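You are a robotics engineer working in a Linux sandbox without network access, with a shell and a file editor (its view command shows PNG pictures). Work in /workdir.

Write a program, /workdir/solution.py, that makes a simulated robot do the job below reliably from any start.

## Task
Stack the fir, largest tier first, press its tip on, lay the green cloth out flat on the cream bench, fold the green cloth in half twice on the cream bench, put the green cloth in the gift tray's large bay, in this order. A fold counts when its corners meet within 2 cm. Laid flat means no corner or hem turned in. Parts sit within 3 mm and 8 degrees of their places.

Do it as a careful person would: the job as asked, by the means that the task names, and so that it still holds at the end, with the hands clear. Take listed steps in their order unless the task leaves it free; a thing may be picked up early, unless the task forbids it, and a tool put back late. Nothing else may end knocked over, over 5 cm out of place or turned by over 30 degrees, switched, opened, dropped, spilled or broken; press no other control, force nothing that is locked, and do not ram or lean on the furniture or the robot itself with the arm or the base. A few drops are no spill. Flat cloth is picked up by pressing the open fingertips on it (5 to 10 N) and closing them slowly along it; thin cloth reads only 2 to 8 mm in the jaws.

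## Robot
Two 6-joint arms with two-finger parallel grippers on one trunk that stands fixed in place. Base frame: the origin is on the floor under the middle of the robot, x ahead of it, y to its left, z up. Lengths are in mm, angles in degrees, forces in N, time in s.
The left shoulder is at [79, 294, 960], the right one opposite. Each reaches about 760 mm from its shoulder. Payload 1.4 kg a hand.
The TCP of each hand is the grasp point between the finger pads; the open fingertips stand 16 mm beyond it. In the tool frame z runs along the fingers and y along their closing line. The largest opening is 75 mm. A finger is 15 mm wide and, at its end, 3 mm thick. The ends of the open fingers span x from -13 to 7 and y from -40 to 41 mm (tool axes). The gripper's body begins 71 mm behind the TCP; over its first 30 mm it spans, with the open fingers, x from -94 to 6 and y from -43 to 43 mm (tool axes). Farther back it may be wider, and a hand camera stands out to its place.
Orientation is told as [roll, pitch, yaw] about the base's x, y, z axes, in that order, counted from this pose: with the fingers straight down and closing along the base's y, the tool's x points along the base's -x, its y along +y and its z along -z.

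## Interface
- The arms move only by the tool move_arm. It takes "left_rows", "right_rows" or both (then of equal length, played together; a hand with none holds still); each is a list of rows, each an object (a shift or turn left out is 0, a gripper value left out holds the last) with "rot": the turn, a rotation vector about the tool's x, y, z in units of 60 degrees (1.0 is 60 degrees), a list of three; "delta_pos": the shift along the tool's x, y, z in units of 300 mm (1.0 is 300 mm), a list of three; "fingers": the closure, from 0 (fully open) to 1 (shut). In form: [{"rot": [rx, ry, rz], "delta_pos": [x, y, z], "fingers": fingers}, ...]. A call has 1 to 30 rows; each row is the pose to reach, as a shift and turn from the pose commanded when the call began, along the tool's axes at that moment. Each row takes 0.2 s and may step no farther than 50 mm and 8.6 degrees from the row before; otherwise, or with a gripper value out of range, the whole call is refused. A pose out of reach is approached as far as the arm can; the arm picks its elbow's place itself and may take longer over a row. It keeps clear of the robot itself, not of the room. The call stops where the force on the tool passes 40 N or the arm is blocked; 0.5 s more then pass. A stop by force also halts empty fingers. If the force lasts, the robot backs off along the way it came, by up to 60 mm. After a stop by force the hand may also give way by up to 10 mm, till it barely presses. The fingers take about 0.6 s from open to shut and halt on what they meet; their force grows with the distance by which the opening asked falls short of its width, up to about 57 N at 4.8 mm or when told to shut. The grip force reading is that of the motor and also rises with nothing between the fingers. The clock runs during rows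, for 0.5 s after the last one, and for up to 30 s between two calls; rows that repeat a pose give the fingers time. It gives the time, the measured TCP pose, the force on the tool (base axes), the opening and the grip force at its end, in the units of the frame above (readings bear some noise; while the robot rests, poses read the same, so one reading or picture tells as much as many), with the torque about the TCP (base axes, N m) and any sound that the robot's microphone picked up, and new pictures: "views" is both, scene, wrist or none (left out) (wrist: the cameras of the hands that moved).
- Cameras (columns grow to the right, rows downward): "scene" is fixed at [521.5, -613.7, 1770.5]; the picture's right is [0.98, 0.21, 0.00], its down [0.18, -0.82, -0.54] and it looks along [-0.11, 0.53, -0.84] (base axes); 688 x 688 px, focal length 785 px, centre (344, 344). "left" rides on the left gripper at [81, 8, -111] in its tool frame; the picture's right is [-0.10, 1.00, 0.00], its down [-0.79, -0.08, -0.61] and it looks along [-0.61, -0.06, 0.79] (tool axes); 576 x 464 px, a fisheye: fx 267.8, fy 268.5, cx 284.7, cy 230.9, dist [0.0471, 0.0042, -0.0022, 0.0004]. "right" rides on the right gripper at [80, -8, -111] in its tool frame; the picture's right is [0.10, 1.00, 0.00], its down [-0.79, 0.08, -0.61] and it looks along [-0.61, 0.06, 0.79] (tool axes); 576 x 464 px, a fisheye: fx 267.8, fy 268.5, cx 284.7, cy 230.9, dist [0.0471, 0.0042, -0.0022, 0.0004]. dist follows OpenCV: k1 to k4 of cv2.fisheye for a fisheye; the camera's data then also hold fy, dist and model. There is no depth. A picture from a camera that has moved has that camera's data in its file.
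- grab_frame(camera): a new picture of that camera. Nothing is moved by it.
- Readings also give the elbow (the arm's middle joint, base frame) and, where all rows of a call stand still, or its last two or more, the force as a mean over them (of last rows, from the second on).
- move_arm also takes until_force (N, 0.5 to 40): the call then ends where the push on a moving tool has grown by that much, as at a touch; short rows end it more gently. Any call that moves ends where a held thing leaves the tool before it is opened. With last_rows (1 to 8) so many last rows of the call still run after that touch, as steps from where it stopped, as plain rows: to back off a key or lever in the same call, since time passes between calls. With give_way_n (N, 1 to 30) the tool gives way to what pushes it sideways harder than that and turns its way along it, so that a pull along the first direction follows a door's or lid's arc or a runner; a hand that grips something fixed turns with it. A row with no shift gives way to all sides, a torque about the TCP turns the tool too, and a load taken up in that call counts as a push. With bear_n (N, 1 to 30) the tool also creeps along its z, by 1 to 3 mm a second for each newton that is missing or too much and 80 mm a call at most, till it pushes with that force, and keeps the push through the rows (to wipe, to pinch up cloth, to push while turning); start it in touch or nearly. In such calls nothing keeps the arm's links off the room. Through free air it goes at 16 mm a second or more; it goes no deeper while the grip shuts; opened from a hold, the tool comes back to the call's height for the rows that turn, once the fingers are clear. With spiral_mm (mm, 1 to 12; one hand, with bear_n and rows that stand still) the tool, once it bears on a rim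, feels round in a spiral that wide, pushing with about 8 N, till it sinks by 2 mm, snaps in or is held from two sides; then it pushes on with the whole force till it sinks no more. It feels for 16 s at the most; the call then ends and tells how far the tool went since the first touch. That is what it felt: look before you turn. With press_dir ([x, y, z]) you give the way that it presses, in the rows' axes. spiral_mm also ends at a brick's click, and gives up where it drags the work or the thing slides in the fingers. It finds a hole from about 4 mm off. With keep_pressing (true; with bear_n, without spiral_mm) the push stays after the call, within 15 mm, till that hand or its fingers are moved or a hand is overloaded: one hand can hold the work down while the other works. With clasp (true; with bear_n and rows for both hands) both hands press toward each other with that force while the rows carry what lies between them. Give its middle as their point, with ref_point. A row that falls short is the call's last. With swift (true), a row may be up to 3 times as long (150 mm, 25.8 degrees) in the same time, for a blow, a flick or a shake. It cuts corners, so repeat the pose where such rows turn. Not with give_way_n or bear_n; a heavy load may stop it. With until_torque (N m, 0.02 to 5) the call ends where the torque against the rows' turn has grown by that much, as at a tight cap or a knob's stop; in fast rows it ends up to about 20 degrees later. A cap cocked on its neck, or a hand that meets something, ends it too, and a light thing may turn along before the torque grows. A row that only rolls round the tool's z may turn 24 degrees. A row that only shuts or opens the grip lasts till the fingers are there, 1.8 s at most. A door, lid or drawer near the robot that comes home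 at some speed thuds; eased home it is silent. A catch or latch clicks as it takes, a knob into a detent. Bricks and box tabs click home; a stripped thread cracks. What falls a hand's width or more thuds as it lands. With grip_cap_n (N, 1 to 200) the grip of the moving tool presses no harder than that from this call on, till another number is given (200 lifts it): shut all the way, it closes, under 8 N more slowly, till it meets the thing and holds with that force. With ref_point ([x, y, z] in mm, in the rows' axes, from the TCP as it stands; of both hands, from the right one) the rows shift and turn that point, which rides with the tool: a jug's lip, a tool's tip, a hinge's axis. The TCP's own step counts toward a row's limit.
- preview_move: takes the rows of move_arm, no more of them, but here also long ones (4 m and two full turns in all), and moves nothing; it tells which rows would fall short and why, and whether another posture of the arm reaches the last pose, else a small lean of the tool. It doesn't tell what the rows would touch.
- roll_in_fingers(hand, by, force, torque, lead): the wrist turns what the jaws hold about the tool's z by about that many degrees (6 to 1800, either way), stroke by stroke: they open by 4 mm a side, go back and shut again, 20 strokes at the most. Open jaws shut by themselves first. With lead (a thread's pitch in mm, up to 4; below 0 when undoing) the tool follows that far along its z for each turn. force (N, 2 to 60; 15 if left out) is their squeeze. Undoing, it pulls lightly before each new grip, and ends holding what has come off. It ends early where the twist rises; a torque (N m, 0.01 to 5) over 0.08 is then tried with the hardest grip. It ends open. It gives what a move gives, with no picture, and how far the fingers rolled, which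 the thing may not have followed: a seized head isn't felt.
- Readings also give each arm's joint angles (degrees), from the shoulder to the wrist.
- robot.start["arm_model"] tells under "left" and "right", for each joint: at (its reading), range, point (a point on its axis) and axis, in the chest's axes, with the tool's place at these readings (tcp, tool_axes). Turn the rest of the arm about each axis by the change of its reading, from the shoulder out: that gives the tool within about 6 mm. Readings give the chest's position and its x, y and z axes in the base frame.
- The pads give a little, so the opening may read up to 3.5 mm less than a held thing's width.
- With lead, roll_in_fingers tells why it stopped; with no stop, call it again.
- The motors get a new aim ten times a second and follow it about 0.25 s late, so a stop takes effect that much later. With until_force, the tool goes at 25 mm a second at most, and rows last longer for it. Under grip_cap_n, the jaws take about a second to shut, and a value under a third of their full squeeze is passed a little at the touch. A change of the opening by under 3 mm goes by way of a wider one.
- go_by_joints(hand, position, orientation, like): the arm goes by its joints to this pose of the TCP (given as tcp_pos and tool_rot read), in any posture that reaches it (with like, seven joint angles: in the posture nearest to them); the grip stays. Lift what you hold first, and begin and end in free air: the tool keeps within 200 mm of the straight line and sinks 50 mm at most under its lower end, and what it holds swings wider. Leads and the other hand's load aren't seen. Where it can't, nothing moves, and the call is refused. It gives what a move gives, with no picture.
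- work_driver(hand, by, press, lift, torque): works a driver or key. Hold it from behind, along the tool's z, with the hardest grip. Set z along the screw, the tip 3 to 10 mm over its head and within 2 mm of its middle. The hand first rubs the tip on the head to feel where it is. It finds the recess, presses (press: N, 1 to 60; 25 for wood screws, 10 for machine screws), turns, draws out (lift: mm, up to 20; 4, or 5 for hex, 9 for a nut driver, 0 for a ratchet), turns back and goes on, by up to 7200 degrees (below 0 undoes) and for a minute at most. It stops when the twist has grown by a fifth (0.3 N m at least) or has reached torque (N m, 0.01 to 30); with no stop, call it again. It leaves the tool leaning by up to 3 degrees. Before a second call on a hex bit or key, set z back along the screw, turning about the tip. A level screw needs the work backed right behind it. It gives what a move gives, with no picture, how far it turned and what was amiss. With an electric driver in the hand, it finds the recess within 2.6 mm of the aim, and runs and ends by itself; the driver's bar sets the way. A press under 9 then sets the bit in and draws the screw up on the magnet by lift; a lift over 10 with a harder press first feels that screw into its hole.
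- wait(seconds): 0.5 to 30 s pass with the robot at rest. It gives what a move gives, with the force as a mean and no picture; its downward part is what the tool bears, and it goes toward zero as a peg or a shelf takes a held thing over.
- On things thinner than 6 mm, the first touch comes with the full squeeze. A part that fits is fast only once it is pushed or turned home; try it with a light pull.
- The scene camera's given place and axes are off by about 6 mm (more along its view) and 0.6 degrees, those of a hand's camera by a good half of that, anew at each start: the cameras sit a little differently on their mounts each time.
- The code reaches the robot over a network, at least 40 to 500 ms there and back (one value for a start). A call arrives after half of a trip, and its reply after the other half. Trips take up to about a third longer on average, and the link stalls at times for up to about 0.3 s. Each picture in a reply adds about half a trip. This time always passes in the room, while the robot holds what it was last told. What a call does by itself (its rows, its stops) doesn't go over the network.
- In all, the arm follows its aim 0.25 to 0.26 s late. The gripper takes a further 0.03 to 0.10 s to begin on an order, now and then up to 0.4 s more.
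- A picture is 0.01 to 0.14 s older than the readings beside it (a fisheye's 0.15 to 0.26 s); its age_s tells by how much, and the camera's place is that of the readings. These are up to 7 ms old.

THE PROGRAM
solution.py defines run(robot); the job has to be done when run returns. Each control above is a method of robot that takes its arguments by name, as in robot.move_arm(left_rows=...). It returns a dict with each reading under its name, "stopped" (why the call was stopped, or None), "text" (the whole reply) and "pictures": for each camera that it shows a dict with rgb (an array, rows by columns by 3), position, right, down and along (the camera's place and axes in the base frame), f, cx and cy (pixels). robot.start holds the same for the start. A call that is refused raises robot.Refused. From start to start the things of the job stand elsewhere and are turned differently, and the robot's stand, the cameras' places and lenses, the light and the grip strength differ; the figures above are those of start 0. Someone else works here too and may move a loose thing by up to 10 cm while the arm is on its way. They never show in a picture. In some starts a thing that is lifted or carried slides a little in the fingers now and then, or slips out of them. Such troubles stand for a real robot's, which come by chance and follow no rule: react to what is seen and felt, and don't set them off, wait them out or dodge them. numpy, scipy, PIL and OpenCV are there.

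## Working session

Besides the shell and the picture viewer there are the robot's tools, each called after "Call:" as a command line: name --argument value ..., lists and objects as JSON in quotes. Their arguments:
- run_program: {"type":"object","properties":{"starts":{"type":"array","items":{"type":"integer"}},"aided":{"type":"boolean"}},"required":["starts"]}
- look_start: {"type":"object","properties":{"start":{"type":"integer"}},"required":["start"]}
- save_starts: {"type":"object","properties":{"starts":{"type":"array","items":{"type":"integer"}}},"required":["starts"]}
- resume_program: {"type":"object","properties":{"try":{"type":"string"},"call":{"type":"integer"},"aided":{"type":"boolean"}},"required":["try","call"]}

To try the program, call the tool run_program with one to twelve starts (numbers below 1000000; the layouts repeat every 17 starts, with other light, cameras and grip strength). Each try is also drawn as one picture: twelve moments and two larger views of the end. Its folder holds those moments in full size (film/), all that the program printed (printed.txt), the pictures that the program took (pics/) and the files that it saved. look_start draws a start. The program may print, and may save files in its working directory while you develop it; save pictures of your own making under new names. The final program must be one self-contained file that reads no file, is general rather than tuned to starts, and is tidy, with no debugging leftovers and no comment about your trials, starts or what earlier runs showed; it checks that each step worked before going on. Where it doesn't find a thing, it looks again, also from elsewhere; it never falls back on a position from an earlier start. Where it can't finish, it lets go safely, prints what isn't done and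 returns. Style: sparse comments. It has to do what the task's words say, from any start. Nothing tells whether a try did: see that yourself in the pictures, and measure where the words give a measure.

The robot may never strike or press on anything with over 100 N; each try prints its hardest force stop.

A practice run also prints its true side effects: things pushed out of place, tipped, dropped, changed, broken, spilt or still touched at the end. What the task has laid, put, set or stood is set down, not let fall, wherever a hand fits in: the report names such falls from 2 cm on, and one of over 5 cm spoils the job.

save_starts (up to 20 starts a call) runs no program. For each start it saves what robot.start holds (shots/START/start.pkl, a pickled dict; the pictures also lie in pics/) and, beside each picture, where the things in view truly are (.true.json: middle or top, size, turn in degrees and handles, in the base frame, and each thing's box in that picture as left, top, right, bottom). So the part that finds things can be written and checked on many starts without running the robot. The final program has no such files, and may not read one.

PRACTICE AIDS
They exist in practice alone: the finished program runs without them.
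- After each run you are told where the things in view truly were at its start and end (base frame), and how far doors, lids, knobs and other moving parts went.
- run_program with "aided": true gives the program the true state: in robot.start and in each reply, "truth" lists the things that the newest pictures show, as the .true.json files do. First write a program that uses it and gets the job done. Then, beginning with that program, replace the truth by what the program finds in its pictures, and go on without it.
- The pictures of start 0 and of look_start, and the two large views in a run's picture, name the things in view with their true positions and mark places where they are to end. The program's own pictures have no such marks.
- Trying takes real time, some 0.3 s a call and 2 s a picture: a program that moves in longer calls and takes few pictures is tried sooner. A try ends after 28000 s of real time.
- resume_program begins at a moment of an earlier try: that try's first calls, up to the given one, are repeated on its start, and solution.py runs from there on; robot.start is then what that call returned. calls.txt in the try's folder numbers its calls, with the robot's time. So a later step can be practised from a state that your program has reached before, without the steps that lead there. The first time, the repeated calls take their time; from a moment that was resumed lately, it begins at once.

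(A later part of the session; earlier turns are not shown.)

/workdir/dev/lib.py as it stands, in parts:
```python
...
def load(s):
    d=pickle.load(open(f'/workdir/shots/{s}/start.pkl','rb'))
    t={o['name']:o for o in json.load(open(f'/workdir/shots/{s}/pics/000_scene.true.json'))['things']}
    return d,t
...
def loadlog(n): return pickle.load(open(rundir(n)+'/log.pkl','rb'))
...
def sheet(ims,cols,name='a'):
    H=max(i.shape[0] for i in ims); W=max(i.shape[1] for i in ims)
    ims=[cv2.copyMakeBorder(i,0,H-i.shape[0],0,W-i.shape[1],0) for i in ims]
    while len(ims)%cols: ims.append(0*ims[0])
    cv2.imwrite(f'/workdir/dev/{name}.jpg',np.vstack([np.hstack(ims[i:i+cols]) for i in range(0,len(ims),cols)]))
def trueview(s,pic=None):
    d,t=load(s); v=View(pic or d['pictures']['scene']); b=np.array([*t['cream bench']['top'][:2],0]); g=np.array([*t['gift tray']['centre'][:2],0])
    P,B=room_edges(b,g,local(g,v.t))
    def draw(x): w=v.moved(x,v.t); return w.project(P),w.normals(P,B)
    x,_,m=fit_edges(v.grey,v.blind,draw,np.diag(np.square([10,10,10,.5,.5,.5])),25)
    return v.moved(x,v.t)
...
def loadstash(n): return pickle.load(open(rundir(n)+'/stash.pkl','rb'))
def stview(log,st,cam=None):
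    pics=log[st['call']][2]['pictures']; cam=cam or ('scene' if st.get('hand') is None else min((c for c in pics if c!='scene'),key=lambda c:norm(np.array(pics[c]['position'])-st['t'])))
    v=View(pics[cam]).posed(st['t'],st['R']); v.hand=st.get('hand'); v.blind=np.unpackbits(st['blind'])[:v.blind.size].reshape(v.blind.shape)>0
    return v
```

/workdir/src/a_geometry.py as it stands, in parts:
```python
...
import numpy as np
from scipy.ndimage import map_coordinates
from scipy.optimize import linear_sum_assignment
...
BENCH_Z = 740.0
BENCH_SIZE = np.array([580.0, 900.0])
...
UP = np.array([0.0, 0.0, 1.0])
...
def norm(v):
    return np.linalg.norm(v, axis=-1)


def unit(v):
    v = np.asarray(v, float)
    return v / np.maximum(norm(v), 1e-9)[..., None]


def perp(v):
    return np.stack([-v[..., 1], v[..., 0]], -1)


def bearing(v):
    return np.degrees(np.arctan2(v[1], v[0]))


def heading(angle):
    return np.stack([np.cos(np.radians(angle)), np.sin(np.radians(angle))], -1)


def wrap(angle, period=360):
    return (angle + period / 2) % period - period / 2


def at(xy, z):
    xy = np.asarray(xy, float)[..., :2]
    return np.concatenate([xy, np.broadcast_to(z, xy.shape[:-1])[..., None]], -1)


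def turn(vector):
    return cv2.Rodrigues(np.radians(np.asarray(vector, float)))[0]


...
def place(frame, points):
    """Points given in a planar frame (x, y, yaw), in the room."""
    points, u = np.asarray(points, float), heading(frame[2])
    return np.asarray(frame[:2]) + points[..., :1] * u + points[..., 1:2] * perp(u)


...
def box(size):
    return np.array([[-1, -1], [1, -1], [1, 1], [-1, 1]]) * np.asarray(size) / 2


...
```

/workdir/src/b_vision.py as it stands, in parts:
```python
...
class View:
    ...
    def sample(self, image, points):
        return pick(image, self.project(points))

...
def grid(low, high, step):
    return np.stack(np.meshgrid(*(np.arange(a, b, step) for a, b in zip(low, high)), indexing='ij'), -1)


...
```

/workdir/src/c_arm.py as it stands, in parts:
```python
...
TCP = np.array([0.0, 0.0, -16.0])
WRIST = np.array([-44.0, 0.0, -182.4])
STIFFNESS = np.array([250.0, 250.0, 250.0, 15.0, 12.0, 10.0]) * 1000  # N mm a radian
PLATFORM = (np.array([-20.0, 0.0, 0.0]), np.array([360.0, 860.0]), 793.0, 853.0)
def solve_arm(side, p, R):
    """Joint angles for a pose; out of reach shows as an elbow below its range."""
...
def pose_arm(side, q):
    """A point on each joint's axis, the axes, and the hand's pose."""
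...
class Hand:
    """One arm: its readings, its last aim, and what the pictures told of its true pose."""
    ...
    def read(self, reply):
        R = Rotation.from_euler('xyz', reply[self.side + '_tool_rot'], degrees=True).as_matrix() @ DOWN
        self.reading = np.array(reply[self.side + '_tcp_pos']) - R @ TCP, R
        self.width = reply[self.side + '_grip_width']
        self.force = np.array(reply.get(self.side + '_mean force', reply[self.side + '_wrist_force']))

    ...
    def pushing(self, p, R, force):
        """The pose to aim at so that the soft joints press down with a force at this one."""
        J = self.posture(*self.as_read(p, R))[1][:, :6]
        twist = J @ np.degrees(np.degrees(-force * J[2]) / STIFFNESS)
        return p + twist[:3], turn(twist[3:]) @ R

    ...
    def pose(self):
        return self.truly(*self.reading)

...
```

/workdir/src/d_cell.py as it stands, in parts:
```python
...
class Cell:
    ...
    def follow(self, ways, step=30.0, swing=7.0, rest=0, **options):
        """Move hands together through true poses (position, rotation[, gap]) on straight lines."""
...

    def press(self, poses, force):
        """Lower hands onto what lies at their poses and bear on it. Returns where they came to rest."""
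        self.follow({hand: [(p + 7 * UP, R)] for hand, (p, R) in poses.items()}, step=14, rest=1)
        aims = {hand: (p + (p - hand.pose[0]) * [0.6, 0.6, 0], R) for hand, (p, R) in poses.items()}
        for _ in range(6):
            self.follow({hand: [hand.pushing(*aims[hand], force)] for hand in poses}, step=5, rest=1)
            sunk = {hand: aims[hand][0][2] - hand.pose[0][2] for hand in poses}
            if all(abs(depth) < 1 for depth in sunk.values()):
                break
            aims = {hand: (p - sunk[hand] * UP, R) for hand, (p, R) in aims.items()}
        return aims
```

View /workdir/dev/a.jpg

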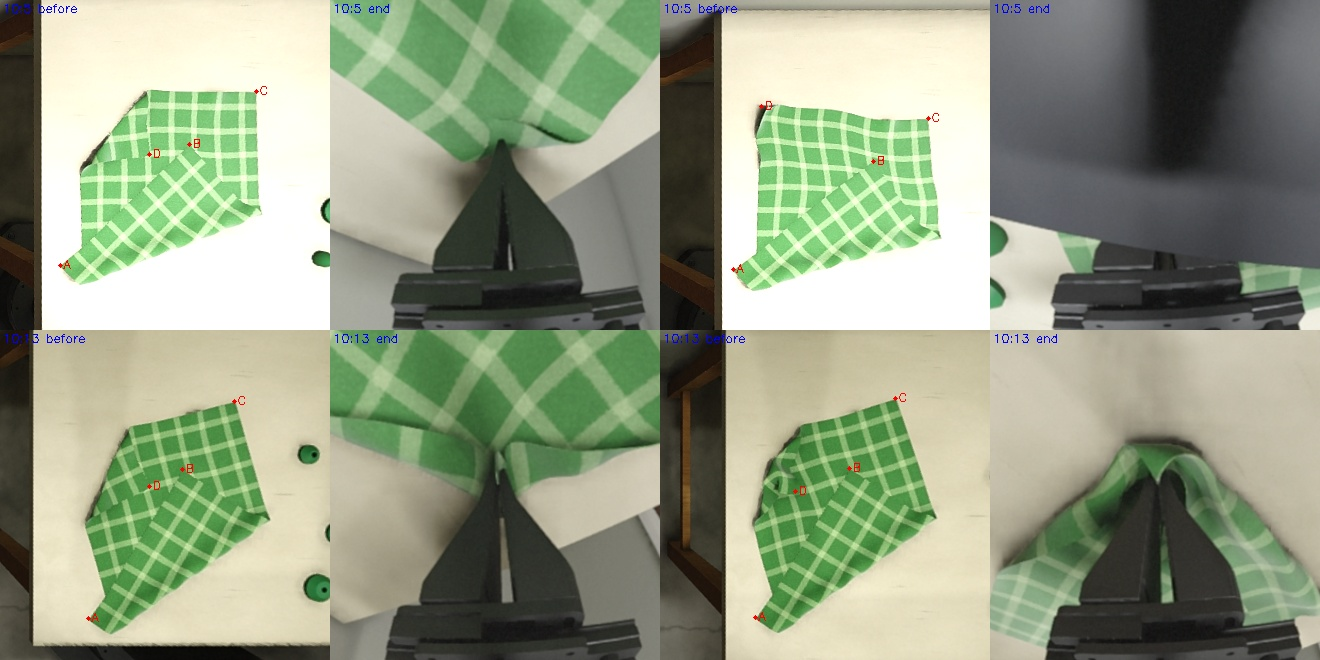

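```bash
cd /workdir/dev; cat > t2.py <<'E'
from lib import *
import matplotlib; matplotlib.use('Agg'); import matplotlib.pyplot as plt
E
python3 t2.py 2>&1 | tail -1; cat > t2.py <<'E'
from lib import *
np.set_printoptions(precision=2)
D=[];T=[]
for run in ['10:%d'%s for s in (4,5,8,10,13,6)]+['9:%d'%s for s in (2,3,5,8,9)]:
  log=loadlog(run)
  for side in ('left','right'):
    h=Hand(side,log[0][2]); aim=h.reading; prev=None
    for i,(n,kw,r) in enumerate(log):
        if side+'_rows' not in kw: continue
        row=kw[side+'_rows'][-1]; p,R=aim; R2=R@turn(60*np.array(row['rot'])); aim=(p+R@TCP+R@np.array(row['delta_pos'])*300-R2@TCP,R2)
        h.read(r)
        if r['stopped'] or 'out of reach' in r['text']: aim=h.reading; prev=None; continue
        q=solve_arm(side,*h.reading); dq=q-solve_arm(side,*aim)
        pts,ax,(p,R)=pose_arm(side,q); tq=np.array(r[side+'_ft_torque'])
        tau=(np.cross(ax,(p+R@TCP-pts)/1000)@h.force+ax@tq)*[1,1,1,1,-1,1]
        if prev is not None and norm(prev[2]-p)<25: D.append(dq-prev[0]);T.append(tau-prev[1])
        prev=dq,tau,p
D=np.array(D);T=np.array(T); ims=[]
for j in range(6):
    a=np.polyfit(D[:,j],T[:,j],1); print(j,'Nm/rad',round(a[0]*57.3,1),'corr',round(np.corrcoef(D[:,j],T[:,j])[0,1],2),'res',(T[:,j]-np.polyval(a,D[:,j])).std().round(2),'max',abs(D[:,j]).max().round(1),abs(T[:,j]).max().round(1))
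    im=np.full((300,300,3),255,np.uint8); cv2.line(im,(150,0),(150,300),(0,0,0)); cv2.line(im,(0,150),(300,150),(0,0,0))
    for d,t in zip(D[:,j]/abs(D[:,j]).max(),T[:,j]/abs(T[:,j]).max()): cv2.circle(im,(int(150+140*d),int(150-140*t)),1,(0,0,255),-1)
    ims.append(im)
sheet(ims,3)
E
python3 t2.py
```

```text
ModuleNotFoundError: No module named 'matplotlib'
0 Nm/rad 38.1 corr 0.15 res 0.38 max 0.3 1.9
1 Nm/rad 233.5 corr 0.76 res 1.02 max 1.4 7.4
2 Nm/rad 29.8 corr 0.16 res 1.08 max 1.7 4.3
3 Nm/rad 17.7 corr 0.46 res 0.41 max 3.6 1.7
4 Nm/rad 13.3 corr 0.61 res 0.13 max 2.3 0.6
5 Nm/rad 9.4 corr 0.3 res 0.07 max 0.6 0.3
```

View /workdir/dev/a.jpg

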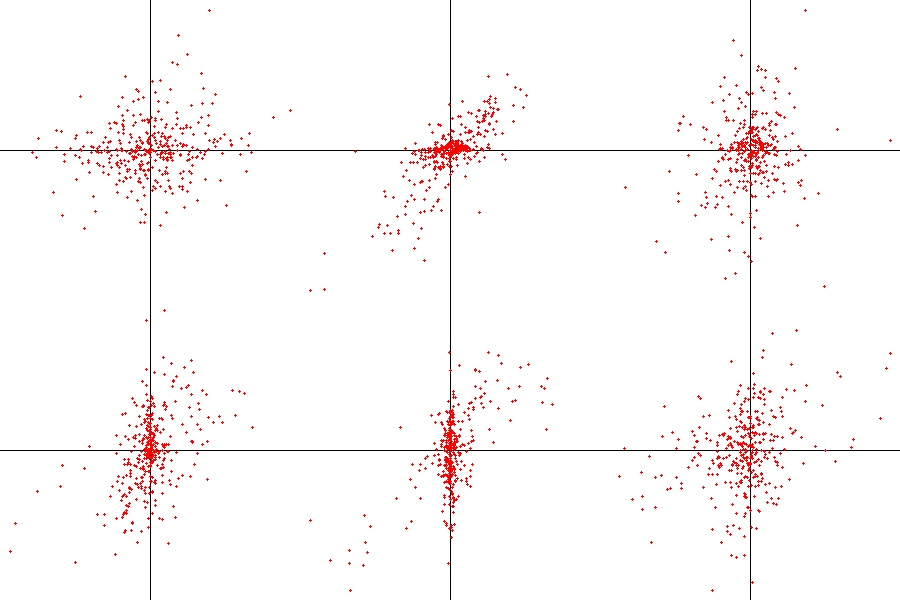

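```bash
cd /workdir; python3 - <<'E'
p='src/d_cell.py'; s=open(p).read()
a=s.index("    def press(")
s=s[:a]+'''    def press(self, poses, force):
        """Lower hands onto what lies at their poses and bear on it. Returns the poses that do so."""
        self.follow({hand: [(p + 7 * UP, R)] for hand, (p, R) in poses.items()}, step=14, rest=2)
        free = {hand: 0.6 * hand.force[2] for hand in poses}
        aims = {hand: (p + (p - hand.pose[0]) * [0.6, 0.6, 0], R) for hand, (p, R) in poses.items()}
        for _ in range(6):
            self.follow({hand: [hand.pushing(*aims[hand], force)] for hand in poses}, step=5, rest=2)
            lack = {hand: 0.4 * (aims[hand][0][2] - hand.pose[0][2]) + 0.35 * (force + free[hand] - hand.force[2])
                    for hand in poses}
            if all(abs(depth) < 0.5 + 0.06 * force for depth in lack.values()):
                break
            aims = {hand: (p - lack[hand] * UP, R) for hand, (p, R) in aims.items()}
        return aims


'''
open(p,'w').write(s)
p='src/c_arm.py'; s=open(p).read()
s=s.replace("[250.0, 250.0, 250.0, 15.0, 12.0, 10.0]","[400.0, 400.0, 400.0, 20.0, 15.0, 10.0]")
open(p,'w').write(s)
E
cat > src/f_shape.py <<'E'
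# ------------------------------------------------------- the cloth's shape

CLOTH_SIZE = np.array([360.0, 290.0])


def find_outline(view, bench, z=BENCH_Z + 1):
    """The largest green patch on the bench as counter-clockwise points 2 mm apart, or None."""
    low = -BENCH_SIZE / 2 - 10
    cells = at(place(bench, grid(low, -low, 1.0)), z)
    green = cv2.GaussianBlur(view.sample(view.green, cells) * ~view.sample(view.blind, cells), (0, 0), 1.0)
    if (green > 0.07).sum() < 8000:
        return None
    mask = np.uint8(green > 0.4 * np.median(green[green > 0.07]))
    mask = cv2.morphologyEx(cv2.morphologyEx(mask, cv2.MORPH_OPEN, np.ones((3, 3))), cv2.MORPH_CLOSE, np.ones((9, 9)))
    contour = max(cv2.findContours(mask, cv2.RETR_EXTERNAL, cv2.CHAIN_APPROX_NONE)[0], key=cv2.contourArea)
    points = gaussian_filter1d(contour[:, 0, ::-1] + low, 1.5, axis=0, mode='wrap')
    length = np.cumsum(norm(points - np.roll(points, 1, 0)))
    points = np.column_stack([np.interp(np.arange(length[0], length[-1], 2), length, c) for c in points.T])
    return place(bench, points) if area(points) > 8000 else None


def area(polygon):
    return cv2.contourArea(np.float32(polygon))


def centroid(polygon):
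    moments = cv2.moments(np.float32(polygon))
    return np.array([moments['m10'], moments['m01']]) / moments['m00']


def depth_in(polygon, point):
    return cv2.pointPolygonTest(np.float32(polygon), tuple(map(float, point)), True)


def outward_normals(outline):
    return -perp(unit(np.roll(outline, -4, 0) - np.roll(outline, 4, 0)))


def fit_sheet(outline, size, expected=None):
    """Corners of the sheet of this size whose hems run along most of the outline; the first side is size[0] long."""
    normals, middle = outward_normals(outline), centroid(outline)
    angles, offsets = np.arange(0, 360, 2), np.arange(-120, 121, 2.0)
    facing = heading(angles) @ normals.T > np.cos(np.radians(17))
    reach = heading(angles) @ (outline - middle).T
    shift = heading(angles[:90]) @ (np.zeros(2) if expected is None else expected.mean(0) - middle)
    bands = []
    for width in size:
        votes = np.array([np.exp(-((r[f, None] - width / 2 - offsets) / 9) ** 2).sum(0) for r, f in zip(reach, facing)])
        votes = np.sqrt(votes[:90] + 10) + np.sqrt(votes[90:, ::-1] + 10)
        votes -= np.abs(offsets - shift[:, None]) * (0.01 if expected is None else 0.12)
        bands.append((votes.max(1), offsets[votes.argmax(1)]))
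    skew = wrap(angles[:90, None] - angles[:90] - 90, 180)
    merit = bands[0][0][:, None] + bands[1][0] - (skew / 12) ** 2
    if expected is not None:
        merit -= 5 * (np.abs(wrap(angles[:90, None] - bearing(expected[1] - expected[0]), 180)) > 45)
    i, j = np.unravel_index(merit.argmax(), merit.shape)
    sign = np.sign(perp(heading(angles[i])) @ heading(angles[j]))
    axes = np.array([heading(angles[i]), sign * heading(angles[j])])
    corners = middle + np.linalg.solve(axes, (box(size) + [bands[0][1][i], sign * bands[1][1][j]]).T).T
    return np.array([hem_crossing(outline, normals, *np.roll(corners, 1 - k, 0)[:3]) for k in range(4)])


def hem_crossing(outline, normals, before, corner, after):
    """Where the two hems would meet, judged from their stretches nearest to the corner."""
    rows, values = [], []
    for end, side in ((before, 1), (after, -1)):
        u = unit(end - corner)
        n = side * perp(u)
        s, d = (outline - corner) @ u, (outline - corner) @ n
        usable = (normals @ n > 0.94) & (np.abs(d) < 20) & (s > 0) & (s < norm(end - corner))
        A, line = np.column_stack([np.ones(len(s)), s / 100]), np.zeros(2)
        for spread in (15, 8, 5, 4):
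            weights = usable * np.exp(-s / 60) / (1 + ((d - A @ line) / spread) ** 4)
            line = np.linalg.solve(A.T @ (A * weights[:, None]) + np.diag([0.01, 0.3]), A.T @ (weights * d))
        rows.append(n - u * line[1] / 100)
        values.append(line[0])
    return corner + np.linalg.solve(rows, values)


def turned_corner(outline, corners, k):
    """How deep a corner is cut off from the outline, and where it lies if it was turned in over that crease."""
    inside = np.float32([p for p in outline if depth_in(corners, p) > -12])
    hull = cv2.approxPolyDP(cv2.convexHull(inside), 4, True)[:, 0]
    edges = np.roll(hull, -1, 0) - hull
    normals = -perp(unit(edges))
    depths = ((corners[k] - hull) * normals).sum(1)
    crease = (depths * np.sqrt(norm(edges))).argmax()
    return -depth_in(outline, corners[k]), corners[k] - max(2 * depths[crease] - 15, depths[crease]) * normals[crease]


E
sed -i 's/from scipy.ndimage import map_coordinates/from scipy.ndimage import gaussian_filter1d, map_coordinates/' src/a_geometry.py
cd dev; cat > t3.py <<'E'
from lib import *
ims=[]
def go(v,b,T,tag):
    t0=time.time(); o=find_outline(v,b); c=fit_sheet(o,CLOTH_SIZE); F=[turned_corner(o,c,k) for k in range(4)]
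    out=[]
    for n,t in zip('ABCD',T):
        k=int(np.argmin([norm(f[1]-t) for f in F])); u=unit(c[k]-c.mean(0)); e=F[k][1]-t; out.append(f'{n} d{F[k][0]:.0f} e({e@u:.0f},{e@perp(u):.0f})')
    print(tag,*out,np.round(norm(c-np.roll(c,-1,0))),round(time.time()-t0,1))
    m=c.mean(0); h=270;W=270; P=at(grid(m-h,m+h,2*h/W)[:W,:W],742.)[::-1,::-1]
    im=np.uint8(np.stack([v.sample(v.rgb[...,j],P) for j in (2,1,0)],-1)).copy(); px=lambda q: np.int32(W-1-(np.asarray(q)[...,:2]-m+h)[...,::-1]*W/2/h)
    cv2.polylines(im,[px(c)],True,(255,0,255),1); cv2.polylines(im,[px(o)],True,(255,255,0),1)
    for f in F: cv2.circle(im,tuple(px(f[1])),3,(255,0,0),1)
    for t in T: cv2.circle(im,tuple(px(t)),2,(0,0,255),-1)
    ims.append(im)
for s in (3,4,5,7,8,10,12,13,15,16):
    d,t=load(s); go(trueview(s),np.array([*t['cream bench']['top'][:2],0]),np.array(t['green cloth']['own_corners'])[:,:2],s)
for n in ('10:4','10:5','10:13','10:6'):
    log=loadlog(n)
    for st in [st for st in loadstash(n) if st['tag'] in('before','after')][slice(0,1) if n=='10:6' else slice(1,None)]: go(stview(log,st),st['bench'],st['corners'],n)
sheet(ims[2:],5)
E
python3 t3.py
```

```text
3 A d49 e(-9,3) B d156 e(-4,11) C d3 e(-1,-0) D d83 e(14,-0) [359. 294. 362. 290.] 0.2
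4 A d1 e(5,46) B d131 e(-5,-9) C d131 e(20,129) D d131 e(-40,-58) [377. 309. 382. 310.] 0.2
5 A d2 e(7,47) B d130 e(-4,-11) C d130 e(19,128) D d130 e(-39,-67) [375. 307. 384. 311.] 0.2
7 A d38 e(6,28) B d149 e(14,2) C d2 e(-1,-1) D d86 e(2,-13) [361. 289. 359. 292.] 0.2
8 A d1 e(4,47) B d137 e(-13,-9) C d137 e(12,130) D d137 e(-48,-58) [371. 307. 383. 310.] 0.2
10 A d42 e(3,24) B d149 e(14,3) C d2 e(-2,-2) D d87 e(2,-11) [360. 290. 362. 290.] 0.3
12 A d1 e(6,48) B d130 e(-4,-10) C d130 e(21,129) D d130 e(-39,-60) [378. 309. 382. 310.] 0.2
13 A d1 e(5,48) B d132 e(-6,-6) C d132 e(20,133) D d132 e(-42,-55) [379. 311. 380. 309.] 0.2
15 A d46 e(-7,7) B d158 e(-9,7) C d3 e(-0,1) D d82 e(26,6) [360. 293. 360. 289.] 0.2
16 A d43 e(4,24) B d147 e(18,4) C d1 e(-1,-1) D d87 e(-1,-10) [360. 292. 364. 292.] 0.2
10:4 A d40 e(27,25) B d150 e(13,-3) C d2 e(-1,2) D d150 e(43,56) [360. 283. 361. 311.] 0.2
10:4 A d2 e(27,49) B d2 e(66,-27) C d94 e(-71,-41) D d120 e(-24,-59) [358. 291. 363. 292.] 0.2
10:5 A d57 e(-7,11) B d169 e(6,28) C d-0 e(-5,-1) D d15 e(-5,-8) [363. 308. 367. 279.] 0.2
10:5 A d-18 e(-31,33) B d89 e(92,85) C d89 e(-22,77) D d13 e(-4,-10) [365. 285. 364. 288.] 0.2
10:13 A d0 e(7,48) B d131 e(28,-28) C d131 e(46,109) D d131 e(-35,-101) [374. 303. 379. 309.] 0.2
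10:13 A d78 e(13,22) B d52 e(34,-2) C d2 e(-4,-3) D d77 e(6,11) [360. 286. 361. 275.] 0.2
10:6 A d-2 e(-2,45) B d132 e(1,-1) C d132 e(28,136) D d132 e(-35,-52) [378. 311. 379. 306.] 0.2
```

View /workdir/dev/a.jpg

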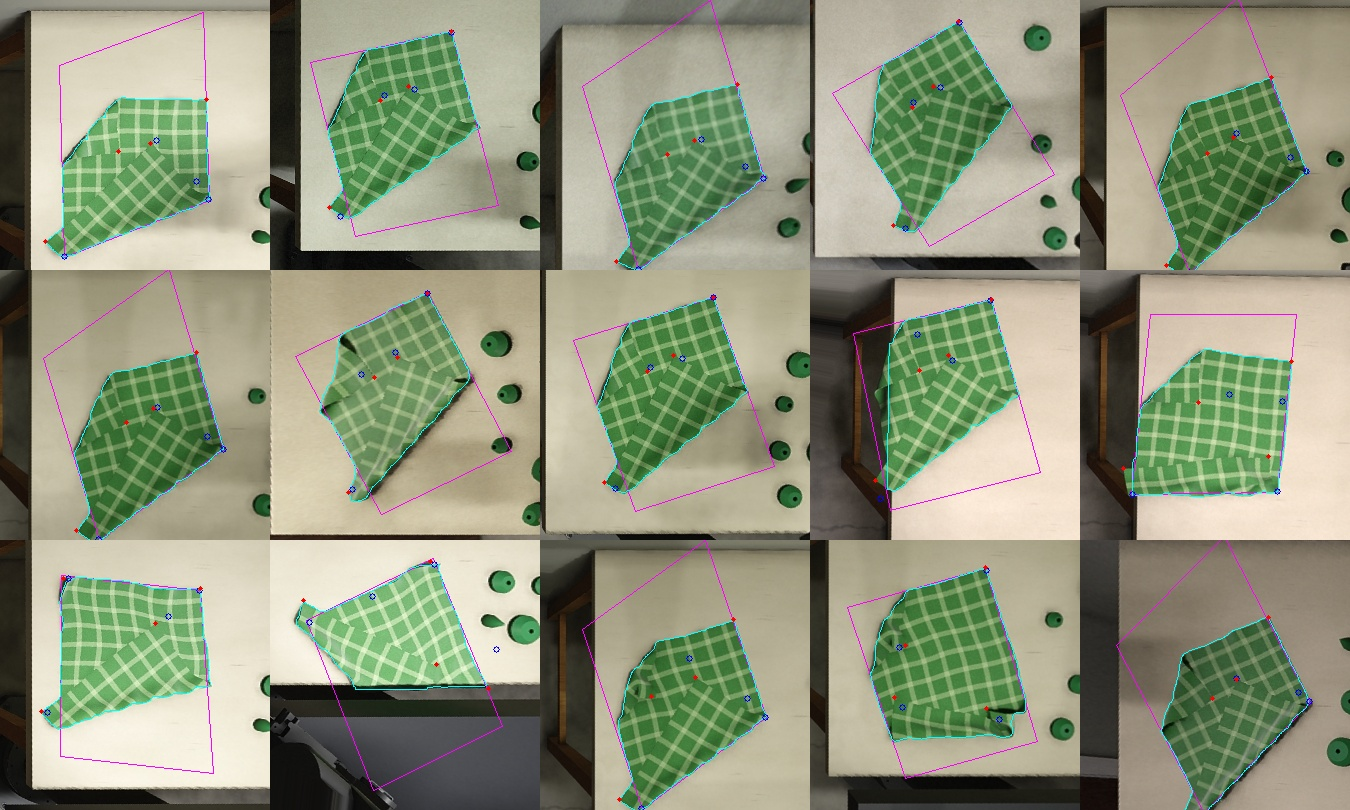

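```bash
cd /workdir && ls -la . src dev && wc -l src/*.py
```

```text
.:
total 104
drwxr-xr-x  9 agent agent  4096 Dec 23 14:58 .
drwxr-xr-x 22 root  root   4096 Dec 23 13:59 ..
drwxr-xr-x  2 agent agent  4096 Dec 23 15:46 __pycache__
drwxr-xr-x  2 agent agent  4096 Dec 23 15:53 dev
drwxr-xr-x  2 agent agent  4096 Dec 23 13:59 pics
drwxr-xr-x 29 agent agent  4096 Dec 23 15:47 runs
drwxr-xr-x 19 agent agent  4096 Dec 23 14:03 shots
-rw-r--r--  1 agent agent 61514 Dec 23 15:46 solution.py
drwxr-xr-x  2 agent agent  4096 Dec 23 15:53 src
drwxr-xr-x  3 agent agent  4096 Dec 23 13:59 start0

dev:
total 2624
drwxr-xr-x 2 agent agent   4096 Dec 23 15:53 .
drwxr-xr-x 9 agent agent   4096 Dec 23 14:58 ..
-rw-r--r-- 1 agent agent 404973 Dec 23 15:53 a.jpg
-rw-r--r-- 1 agent agent    620 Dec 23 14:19 an1.py
-rw-r--r-- 1 agent agent   1021 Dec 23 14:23 an2.py
-rw-r--r-- 1 agent agent   6381 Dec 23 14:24 base0.py
-rwxr-xr-x 1 agent agent    224 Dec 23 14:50 build.sh
-rw-r--r-- 1 agent agent    952 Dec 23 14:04 common.py
-rw-r--r-- 1 agent agent   2163 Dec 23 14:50 devtail.py
-rw-r--r-- 1 agent agent   1295 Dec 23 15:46 film.py
-rw-r--r-- 1 agent agent  12804 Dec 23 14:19 fits3.pkl
-rw-r--r-- 1 agent agent   2346 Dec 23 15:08 lib.py
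-rw-r--r-- 1 agent agent 745379 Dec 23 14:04 m0.jpg
-rw-r--r-- 1 agent agent 816235 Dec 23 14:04 m1.jpg
-rw-r--r-- 1 agent agent 601017 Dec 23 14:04 m2.jpg
-rw-r--r-- 1 agent agent   5755 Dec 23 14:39 pnp.py
-rw-r--r-- 1 agent agent    922 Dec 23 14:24 sheet.py
-rw-r--r-- 1 agent agent   1237 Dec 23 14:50 t.py
-rw-r--r-- 1 agent agent   1474 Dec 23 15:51 t2.py
-rw-r--r-- 1 agent agent   1301 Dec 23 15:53 t3.py
-rw-r--r-- 1 agent agent    373 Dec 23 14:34 t_room.py
-rw-r--r-- 1 agent agent    316 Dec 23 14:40 th_003_start0_left.pkl
-rw-r--r-- 1 agent agent    316 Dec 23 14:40 th_003_start0_right.pkl
-rw-r--r-- 1 agent agent   4982 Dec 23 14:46 views3.pkl
-rw-r--r-- 1 agent agent   2131 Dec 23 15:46 x1.py
-rw-r--r-- 1 agent agent   2923 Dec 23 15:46 xlib.py

src:
total 84
drwxr-xr-x 2 agent agent  4096 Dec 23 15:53 .
drwxr-xr-x 9 agent agent  4096 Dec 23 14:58 ..
-rw-r--r-- 1 agent agent  2811 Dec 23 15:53 a_geometry.py
-rw-r--r-- 1 agent agent  9675 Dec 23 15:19 b_vision.py
-rw-r--r-- 1 agent agent  9556 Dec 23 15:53 c_arm.py
-rw-r--r-- 1 agent agent 13085 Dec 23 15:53 d_cell.py
-rw-r--r-- 1 agent agent 19255 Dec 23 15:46 e_fir.py
-rw-r--r-- 1 agent agent  4584 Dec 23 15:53 f_shape.py
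-rw-r--r-- 1 agent agent    83 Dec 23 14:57 z_main.py
  104 src/a_geometry.py
  197 src/b_vision.py
  208 src/c_arm.py
  242 src/d_cell.py
  385 src/e_fir.py
   90 src/f_shape.py
    4 src/z_main.py
 1230 total
```

```bash
cd /workdir && cat src/a_geometry.py src/b_vision.py
```

```text
"""Stack the fir, then flatten and fold the cloth and pack it into the gift tray.

Lengths are in mm and angles in degrees. A hand's pose is the point between
its fingertips and its rotation matrix.
"""
import copy

import cv2
import numpy as np
from scipy.ndimage import gaussian_filter1d, map_coordinates
from scipy.optimize import linear_sum_assignment
from scipy.spatial.transform import Rotation

BENCH_Z = 740.0
BENCH_SIZE = np.array([580.0, 900.0])
TRAY_SIZE = np.array([336.0, 236.0])
TRAY_RIM_Z = BENCH_Z + 30
TRAY_FLOOR_Z = BENCH_Z + 5
BAY_CENTRE = np.array([50.0, 0.0])
BAY_SIZE = 224.0

UP = np.array([0.0, 0.0, 1.0])
DOWN = np.diag([-1.0, 1.0, -1.0])


class Failed(Exception):
    """A step that could not be done."""


# ---------------------------------------------------------------- geometry

def norm(v):
    return np.linalg.norm(v, axis=-1)


def unit(v):
    v = np.asarray(v, float)
    return v / np.maximum(norm(v), 1e-9)[..., None]


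def perp(v):
    return np.stack([-v[..., 1], v[..., 0]], -1)


def bearing(v):
    return np.degrees(np.arctan2(v[1], v[0]))


def heading(angle):
    return np.stack([np.cos(np.radians(angle)), np.sin(np.radians(angle))], -1)


def wrap(angle, period=360):
    return (angle + period / 2) % period - period / 2


def at(xy, z):
    xy = np.asarray(xy, float)[..., :2]
    return np.concatenate([xy, np.broadcast_to(z, xy.shape[:-1])[..., None]], -1)


def turn(vector):
    return cv2.Rodrigues(np.radians(np.asarray(vector, float)))[0]


def turn_of(R):
    return Rotation.from_matrix(R).as_rotvec(degrees=True)


def attitude(yaw, lean):
    """Jaws level; with a positive lean the fingers point along the yaw."""
    return turn([0, 0, yaw]) @ turn([0, -lean, 0]) @ DOWN


def place(frame, points):
    """Points given in a planar frame (x, y, yaw), in the room."""
    points, u = np.asarray(points, float), heading(frame[2])
    return np.asarray(frame[:2]) + points[..., :1] * u + points[..., 1:2] * perp(u)


def local(frame, points):
    d, u = np.asarray(points, float)[..., :2] - frame[:2], heading(frame[2])
    return np.stack([d @ u, d @ perp(u)], -1)


def box(size):
    return np.array([[-1, -1], [1, -1], [1, 1], [-1, 1]]) * np.asarray(size) / 2


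def along(a, b, step, margin=0.0):
    a, b = np.asarray(a, float), np.asarray(b, float)
    length = norm(b - a)
    return a + np.linspace(margin, length - margin, max(2, int(length / step)))[:, None] * unit(b - a)


def sides(polygon, step, margin):
    """Points on a counter-clockwise polygon, with their inward normals."""
    points, inward = [], []
    for a, b in zip(polygon, np.roll(polygon, -1, 0)):
        points.append(along(a, b, step, margin))
        inward.append(np.tile(perp(unit(b - a)), (len(points[-1]), 1)))
    return np.vstack(points), np.vstack(inward)


# ------------------------------------------------------------------ vision

class View:
    """A picture with its camera."""

    def __init__(self, picture):
        self.rgb = np.asarray(picture['rgb'], np.float32)
        self.t = np.array(picture['position'], float)
        self.R = np.array([picture[k] for k in ('right', 'down', 'along')], float).T
        self.f = np.array([picture['f'], picture.get('fy', picture['f'])])
        self.c = np.array([picture['cx'], picture['cy']])
        self.lens = picture.get('dist') if picture.get('model') == 'fisheye' else None
        soft = cv2.GaussianBlur(self.rgb, (0, 0), 0.7)
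        self.red, self.grey = 2 * soft[..., 0] - soft[..., 1], soft.mean(2)
        tint = (soft[..., 1] + 1) / (soft[..., 0] + 1)
        pale = (self.grey >= np.percentile(self.grey, 70)) & (np.abs(tint - 0.98) < 0.09)
        balanced = soft[..., 0] * (np.median(tint[pale]) if pale.any() else 1)
        self.green = (soft[..., 1] - balanced) / (soft[..., 1] + balanced + 20)
        self.blind = np.ones(self.grey.shape, bool)
        self.blind[2:-2, 2:-2] = False
        if self.lens is not None:
            v, u = np.indices(self.grey.shape)
            self.blind |= np.hypot(u - self.c[0], v - self.c[1]) > 1.07 * self.f[0]

    def posed(self, t, R):
        view = copy.copy(self)
        view.t, view.R = t, R
        return view

    def moved(self, twist, pivot):
        R = turn(twist[3:6])
        return self.posed(pivot + twist[:3] + R @ (self.t - pivot), R @ self.R)

    def bend(self, angle):
        return angle * (1 + sum(k * angle ** (2 * i + 2) for i, k in enumerate(self.lens)))

    def project(self, points):
        q = (np.asarray(points, float) - self.t) @ self.R
        if self.lens is None:
            return self.c + self.f * q[..., :2] / np.maximum(q[..., 2:], 1)
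        angle = np.minimum(np.arctan2(norm(q[..., :2]), q[..., 2]), 1.6)
        return self.c + self.f * unit(q[..., :2]) * self.bend(angle)[..., None]

    def rays(self, pixels):
        q = (np.asarray(pixels, float) - self.c) / self.f
        if self.lens is not None:
            angles = np.linspace(0, 1.5, 300)
            q = unit(q) * np.tan(np.interp(norm(q), self.bend(angles), angles))[..., None]
        return unit(at(q, 1.0)) @ self.R.T

    def cast(self, pixels, z):
        rays = self.rays(pixels)
        return (self.t + rays * ((z - self.t[2]) / np.minimum(rays[..., 2:], -1e-3)))[..., :2]

    def sample(self, image, points):
        return pick(image, self.project(points))

    def normals(self, points, inward):
        """Picture normals of level edges, toward the side that inward names."""
        pixels = self.project(points)
        n = perp(unit(self.project(points + at(perp(inward), 0.0)) - pixels))
        return n * np.sign(((self.project(points + at(inward, 0.0)) - pixels) * n).sum(1))[:, None]


def pick(image, pixels):
    where = [pixels[..., 1], pixels[..., 0]]
    if image.dtype == bool:
        return map_coordinates(image.view(np.uint8), where, order=0, mode='nearest') > 0
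    return map_coordinates(image, where, order=1, mode='nearest')


def grid(low, high, step):
    return np.stack(np.meshgrid(*(np.arange(a, b, step) for a, b in zip(low, high)), indexing='ij'), -1)


def scan_edges(image, blind, pixels, normals, reach, contrast):
    """Rising edges along each normal: their offsets and their weights from 0 to 1."""
    s = np.arange(-np.ceil(reach) - 2, np.ceil(reach) + 2.1, 0.5)
    line = pixels[:, None] + s[:, None] * normals[:, None]
    profile = sum(pick(image, line + k * perp(normals)[:, None]) for k in (-1, 0, 1)) / 3
    hidden = pick(blind, line)
    rise = profile[:, 4:] - profile[:, :-4]
    a, b, c = rise[:, :-2], rise[:, 1:-1], rise[:, 2:]
    peak = (b >= a) & (b > c) & (b > contrast / 3) & ~hidden[:, :-6] & ~hidden[:, 6:]
    offsets = s[3:-3] + 0.25 * np.clip((a - c) / np.minimum(a - 2 * b + c, -1e-9), -1, 1)
    return offsets, peak * np.minimum(b / contrast, 1)


def fit_edges(image, blind, draw, cov, contrast, noise=1.0):
    """Fit a model's outline to a picture, starting from zero parameters with covariance cov.

    draw(x) gives the outline's pixels and its normals toward the brighter side.
    Returns x, the information that the picture gave, and which points were matched.
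    """
    def linearise(x):
        pixels, normals = draw(x)
        steps = [((draw(x + e)[0] - pixels) * normals).sum(1) for e in np.eye(len(x)) * 0.05]
        return pixels, normals, np.array(steps).T / 0.05

    rng = np.random.default_rng(0)
    prior = np.linalg.inv(cov)
    x, spread = np.zeros(len(cov)), 1.5 * cov
    for _ in range(12):
        pixels, normals, J = linearise(x)
        shown = ~pick(blind, pixels)
        if shown.sum() < 4:
            return x, np.zeros_like(cov), np.zeros(len(pixels), bool)
        width = np.median(np.sqrt(((J @ spread) * J).sum(1))[shown])
        if width < 0.8:
            break
        offsets, weights = scan_edges(image, blind, pixels, normals, min(4 * width + 3, 80), contrast)
        blur = max(2.0, 0.8 * width)
        score = cv2.GaussianBlur(weights, (2 * int(3 * blur) + 1, 1), blur) * blur * 2.5
        score = np.pad(np.minimum(score, 1), ((0, 0), (1, 1)))
        tries = rng.multivariate_normal(np.zeros(len(x)), spread, 1500)
        index = np.clip(np.rint(2 * tries @ J.T).astype(int) + score.shape[1] // 2, 0, score.shape[1] - 1)
        merit = score[np.arange(len(J)), index].sum(1) - 0.15 * (((x + tries) @ prior) * (x + tries)).sum(1)
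        best = tries[np.argsort(merit)[-60:]]
        x, spread = x + best.mean(0), 0.9 * np.atleast_2d(np.cov(best.T)) + 0.12 * spread
    for reach in (3.0, 2.0, 1.5, 1.2):
        pixels, normals, J = linearise(x)
        offsets, weights = scan_edges(image, blind, pixels, normals, 1.5 * reach, contrast)
        weights = weights * np.exp(-(offsets / reach) ** 2)
        rows, nearest = np.arange(len(J)), weights.argmax(1)
        offset, weight = offsets[rows, nearest], weights[rows, nearest]
        info = J.T @ (J * weight[:, None]) / noise ** 2
        x = x + np.linalg.solve(info + prior, J.T @ (weight * offset) / noise ** 2 - prior @ x)
    return x, info, weight > 0.2


def tray_walls(step):
    """Points on the middle of the tray's walls and divider, with their normals."""
    points, normals = sides(box(TRAY_SIZE - 6), step, 10)
    x = BAY_CENTRE[0] - BAY_SIZE / 2 - 3
    divider = along([x, -BAY_SIZE / 2], [x, BAY_SIZE / 2], step, 8)
    return np.vstack([points, divider]), np.vstack([normals, np.tile([1.0, 0.0], (len(divider), 1))])


def room_edges(bench, tray, eye):
    """The bench's edges and those of the tray's rim that face the eye (given in the tray's frame)."""
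    points, inward = sides(box(BENCH_SIZE), 16, 10)
    walls, normals = tray_walls(10)
    normals = normals * np.where(((walls - eye) * normals).sum(1) > 0, 1, -1)[:, None]
    return (np.vstack([at(place(bench, points), BENCH_Z), at(place(tray, walls - 3 * normals), TRAY_RIM_Z)]),
            np.vstack([place([0, 0, bench[2]], inward), place([0, 0, tray[2]], normals)]))


def search_outline(view, points, bright, z, yaws):
    """The planar frame at which an outline, brighter toward its normals, fits best."""
    step, low = 2.0, np.array([0.0, -800.0])
    room = at(grid(low, [1100, 800], step), z)
    plan = cv2.GaussianBlur(np.log(view.sample(view.grey, room) + 15), (0, 0), 0.8)
    slope = np.stack(np.gradient(plan), -1) * ~view.sample(view.blind, room)[..., None]
    slope = (slope / (norm(slope)[..., None] + 0.04)).astype(np.float32)
    found = []
    for yaw in yaws:
        cells = np.rint(place([0, 0, yaw], points) / step).astype(int)
        corner = cells.min(0)
        pattern = np.zeros((*(cells.max(0) - corner + 1), 2), np.float32)
        pattern[tuple((cells - corner).T)] = place([0, 0, yaw], bright)
        _, score, _, spot = cv2.minMaxLoc(cv2.matchTemplate(slope, pattern, cv2.TM_CCORR))
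        found.append((score, *(low + (np.array(spot[::-1]) - corner) * step), yaw))
    return np.array(max(found)[1:])


def search_tray(view):
    walls, normals = tray_walls(3)
    return search_outline(view, np.vstack([walls - 3 * normals, walls + 3 * normals]),
                          np.vstack([normals, -normals]), TRAY_RIM_Z, np.arange(-30, 30.1, 1.5))


def find_room(view):
    """The scene camera's corrected pose and the frames of the bench and the tray, or None."""
    points, inward = sides(box(BENCH_SIZE), 4, 10)
    bench = search_outline(view, np.vstack([points + k * inward for k in range(-8, 9, 2)]),
                           np.tile(inward, (9, 1)), BENCH_Z, np.arange(-10, 10.1, 1.0))
    tray = search_tray(view)
    eye = local(tray, view.t)

    def draw(x):
        trial = view.moved(x, view.t)
        edge, bright = room_edges(bench + x[6:9], tray + x[9:], eye)
        return trial.project(edge), trial.normals(edge, bright)

    cov = np.diag(np.square([7, 7, 7, 0.5, 0.5, 0.5, 12, 12, 0.6, 12, 12, 0.8]))
    cov[:3, :3] += 15 ** 2 * np.outer(view.R[:, 2], view.R[:, 2])
    # The searches have already put both middles on the right pixels.
    def middles(x):
        return view.moved(x, view.t).project([at(bench + x[6:9], BENCH_Z), at(tray + x[9:], TRAY_RIM_Z)]).ravel()
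    J = np.array([middles(e) - middles(0 * e) for e in np.eye(12)]).T / np.array([[5], [5], [1.5], [1.5]])
    cov = np.linalg.inv(np.linalg.inv(cov) + J.T @ J)
    x, _, matched = fit_edges(view.grey, view.blind, draw, cov, 25)
    if matched[-len(tray_walls(10)[0]):].mean() < 0.4 or matched.mean() < 0.4:
        return None
    return view.moved(x, view.t), bench + x[6:9], tray + x[9:]
```

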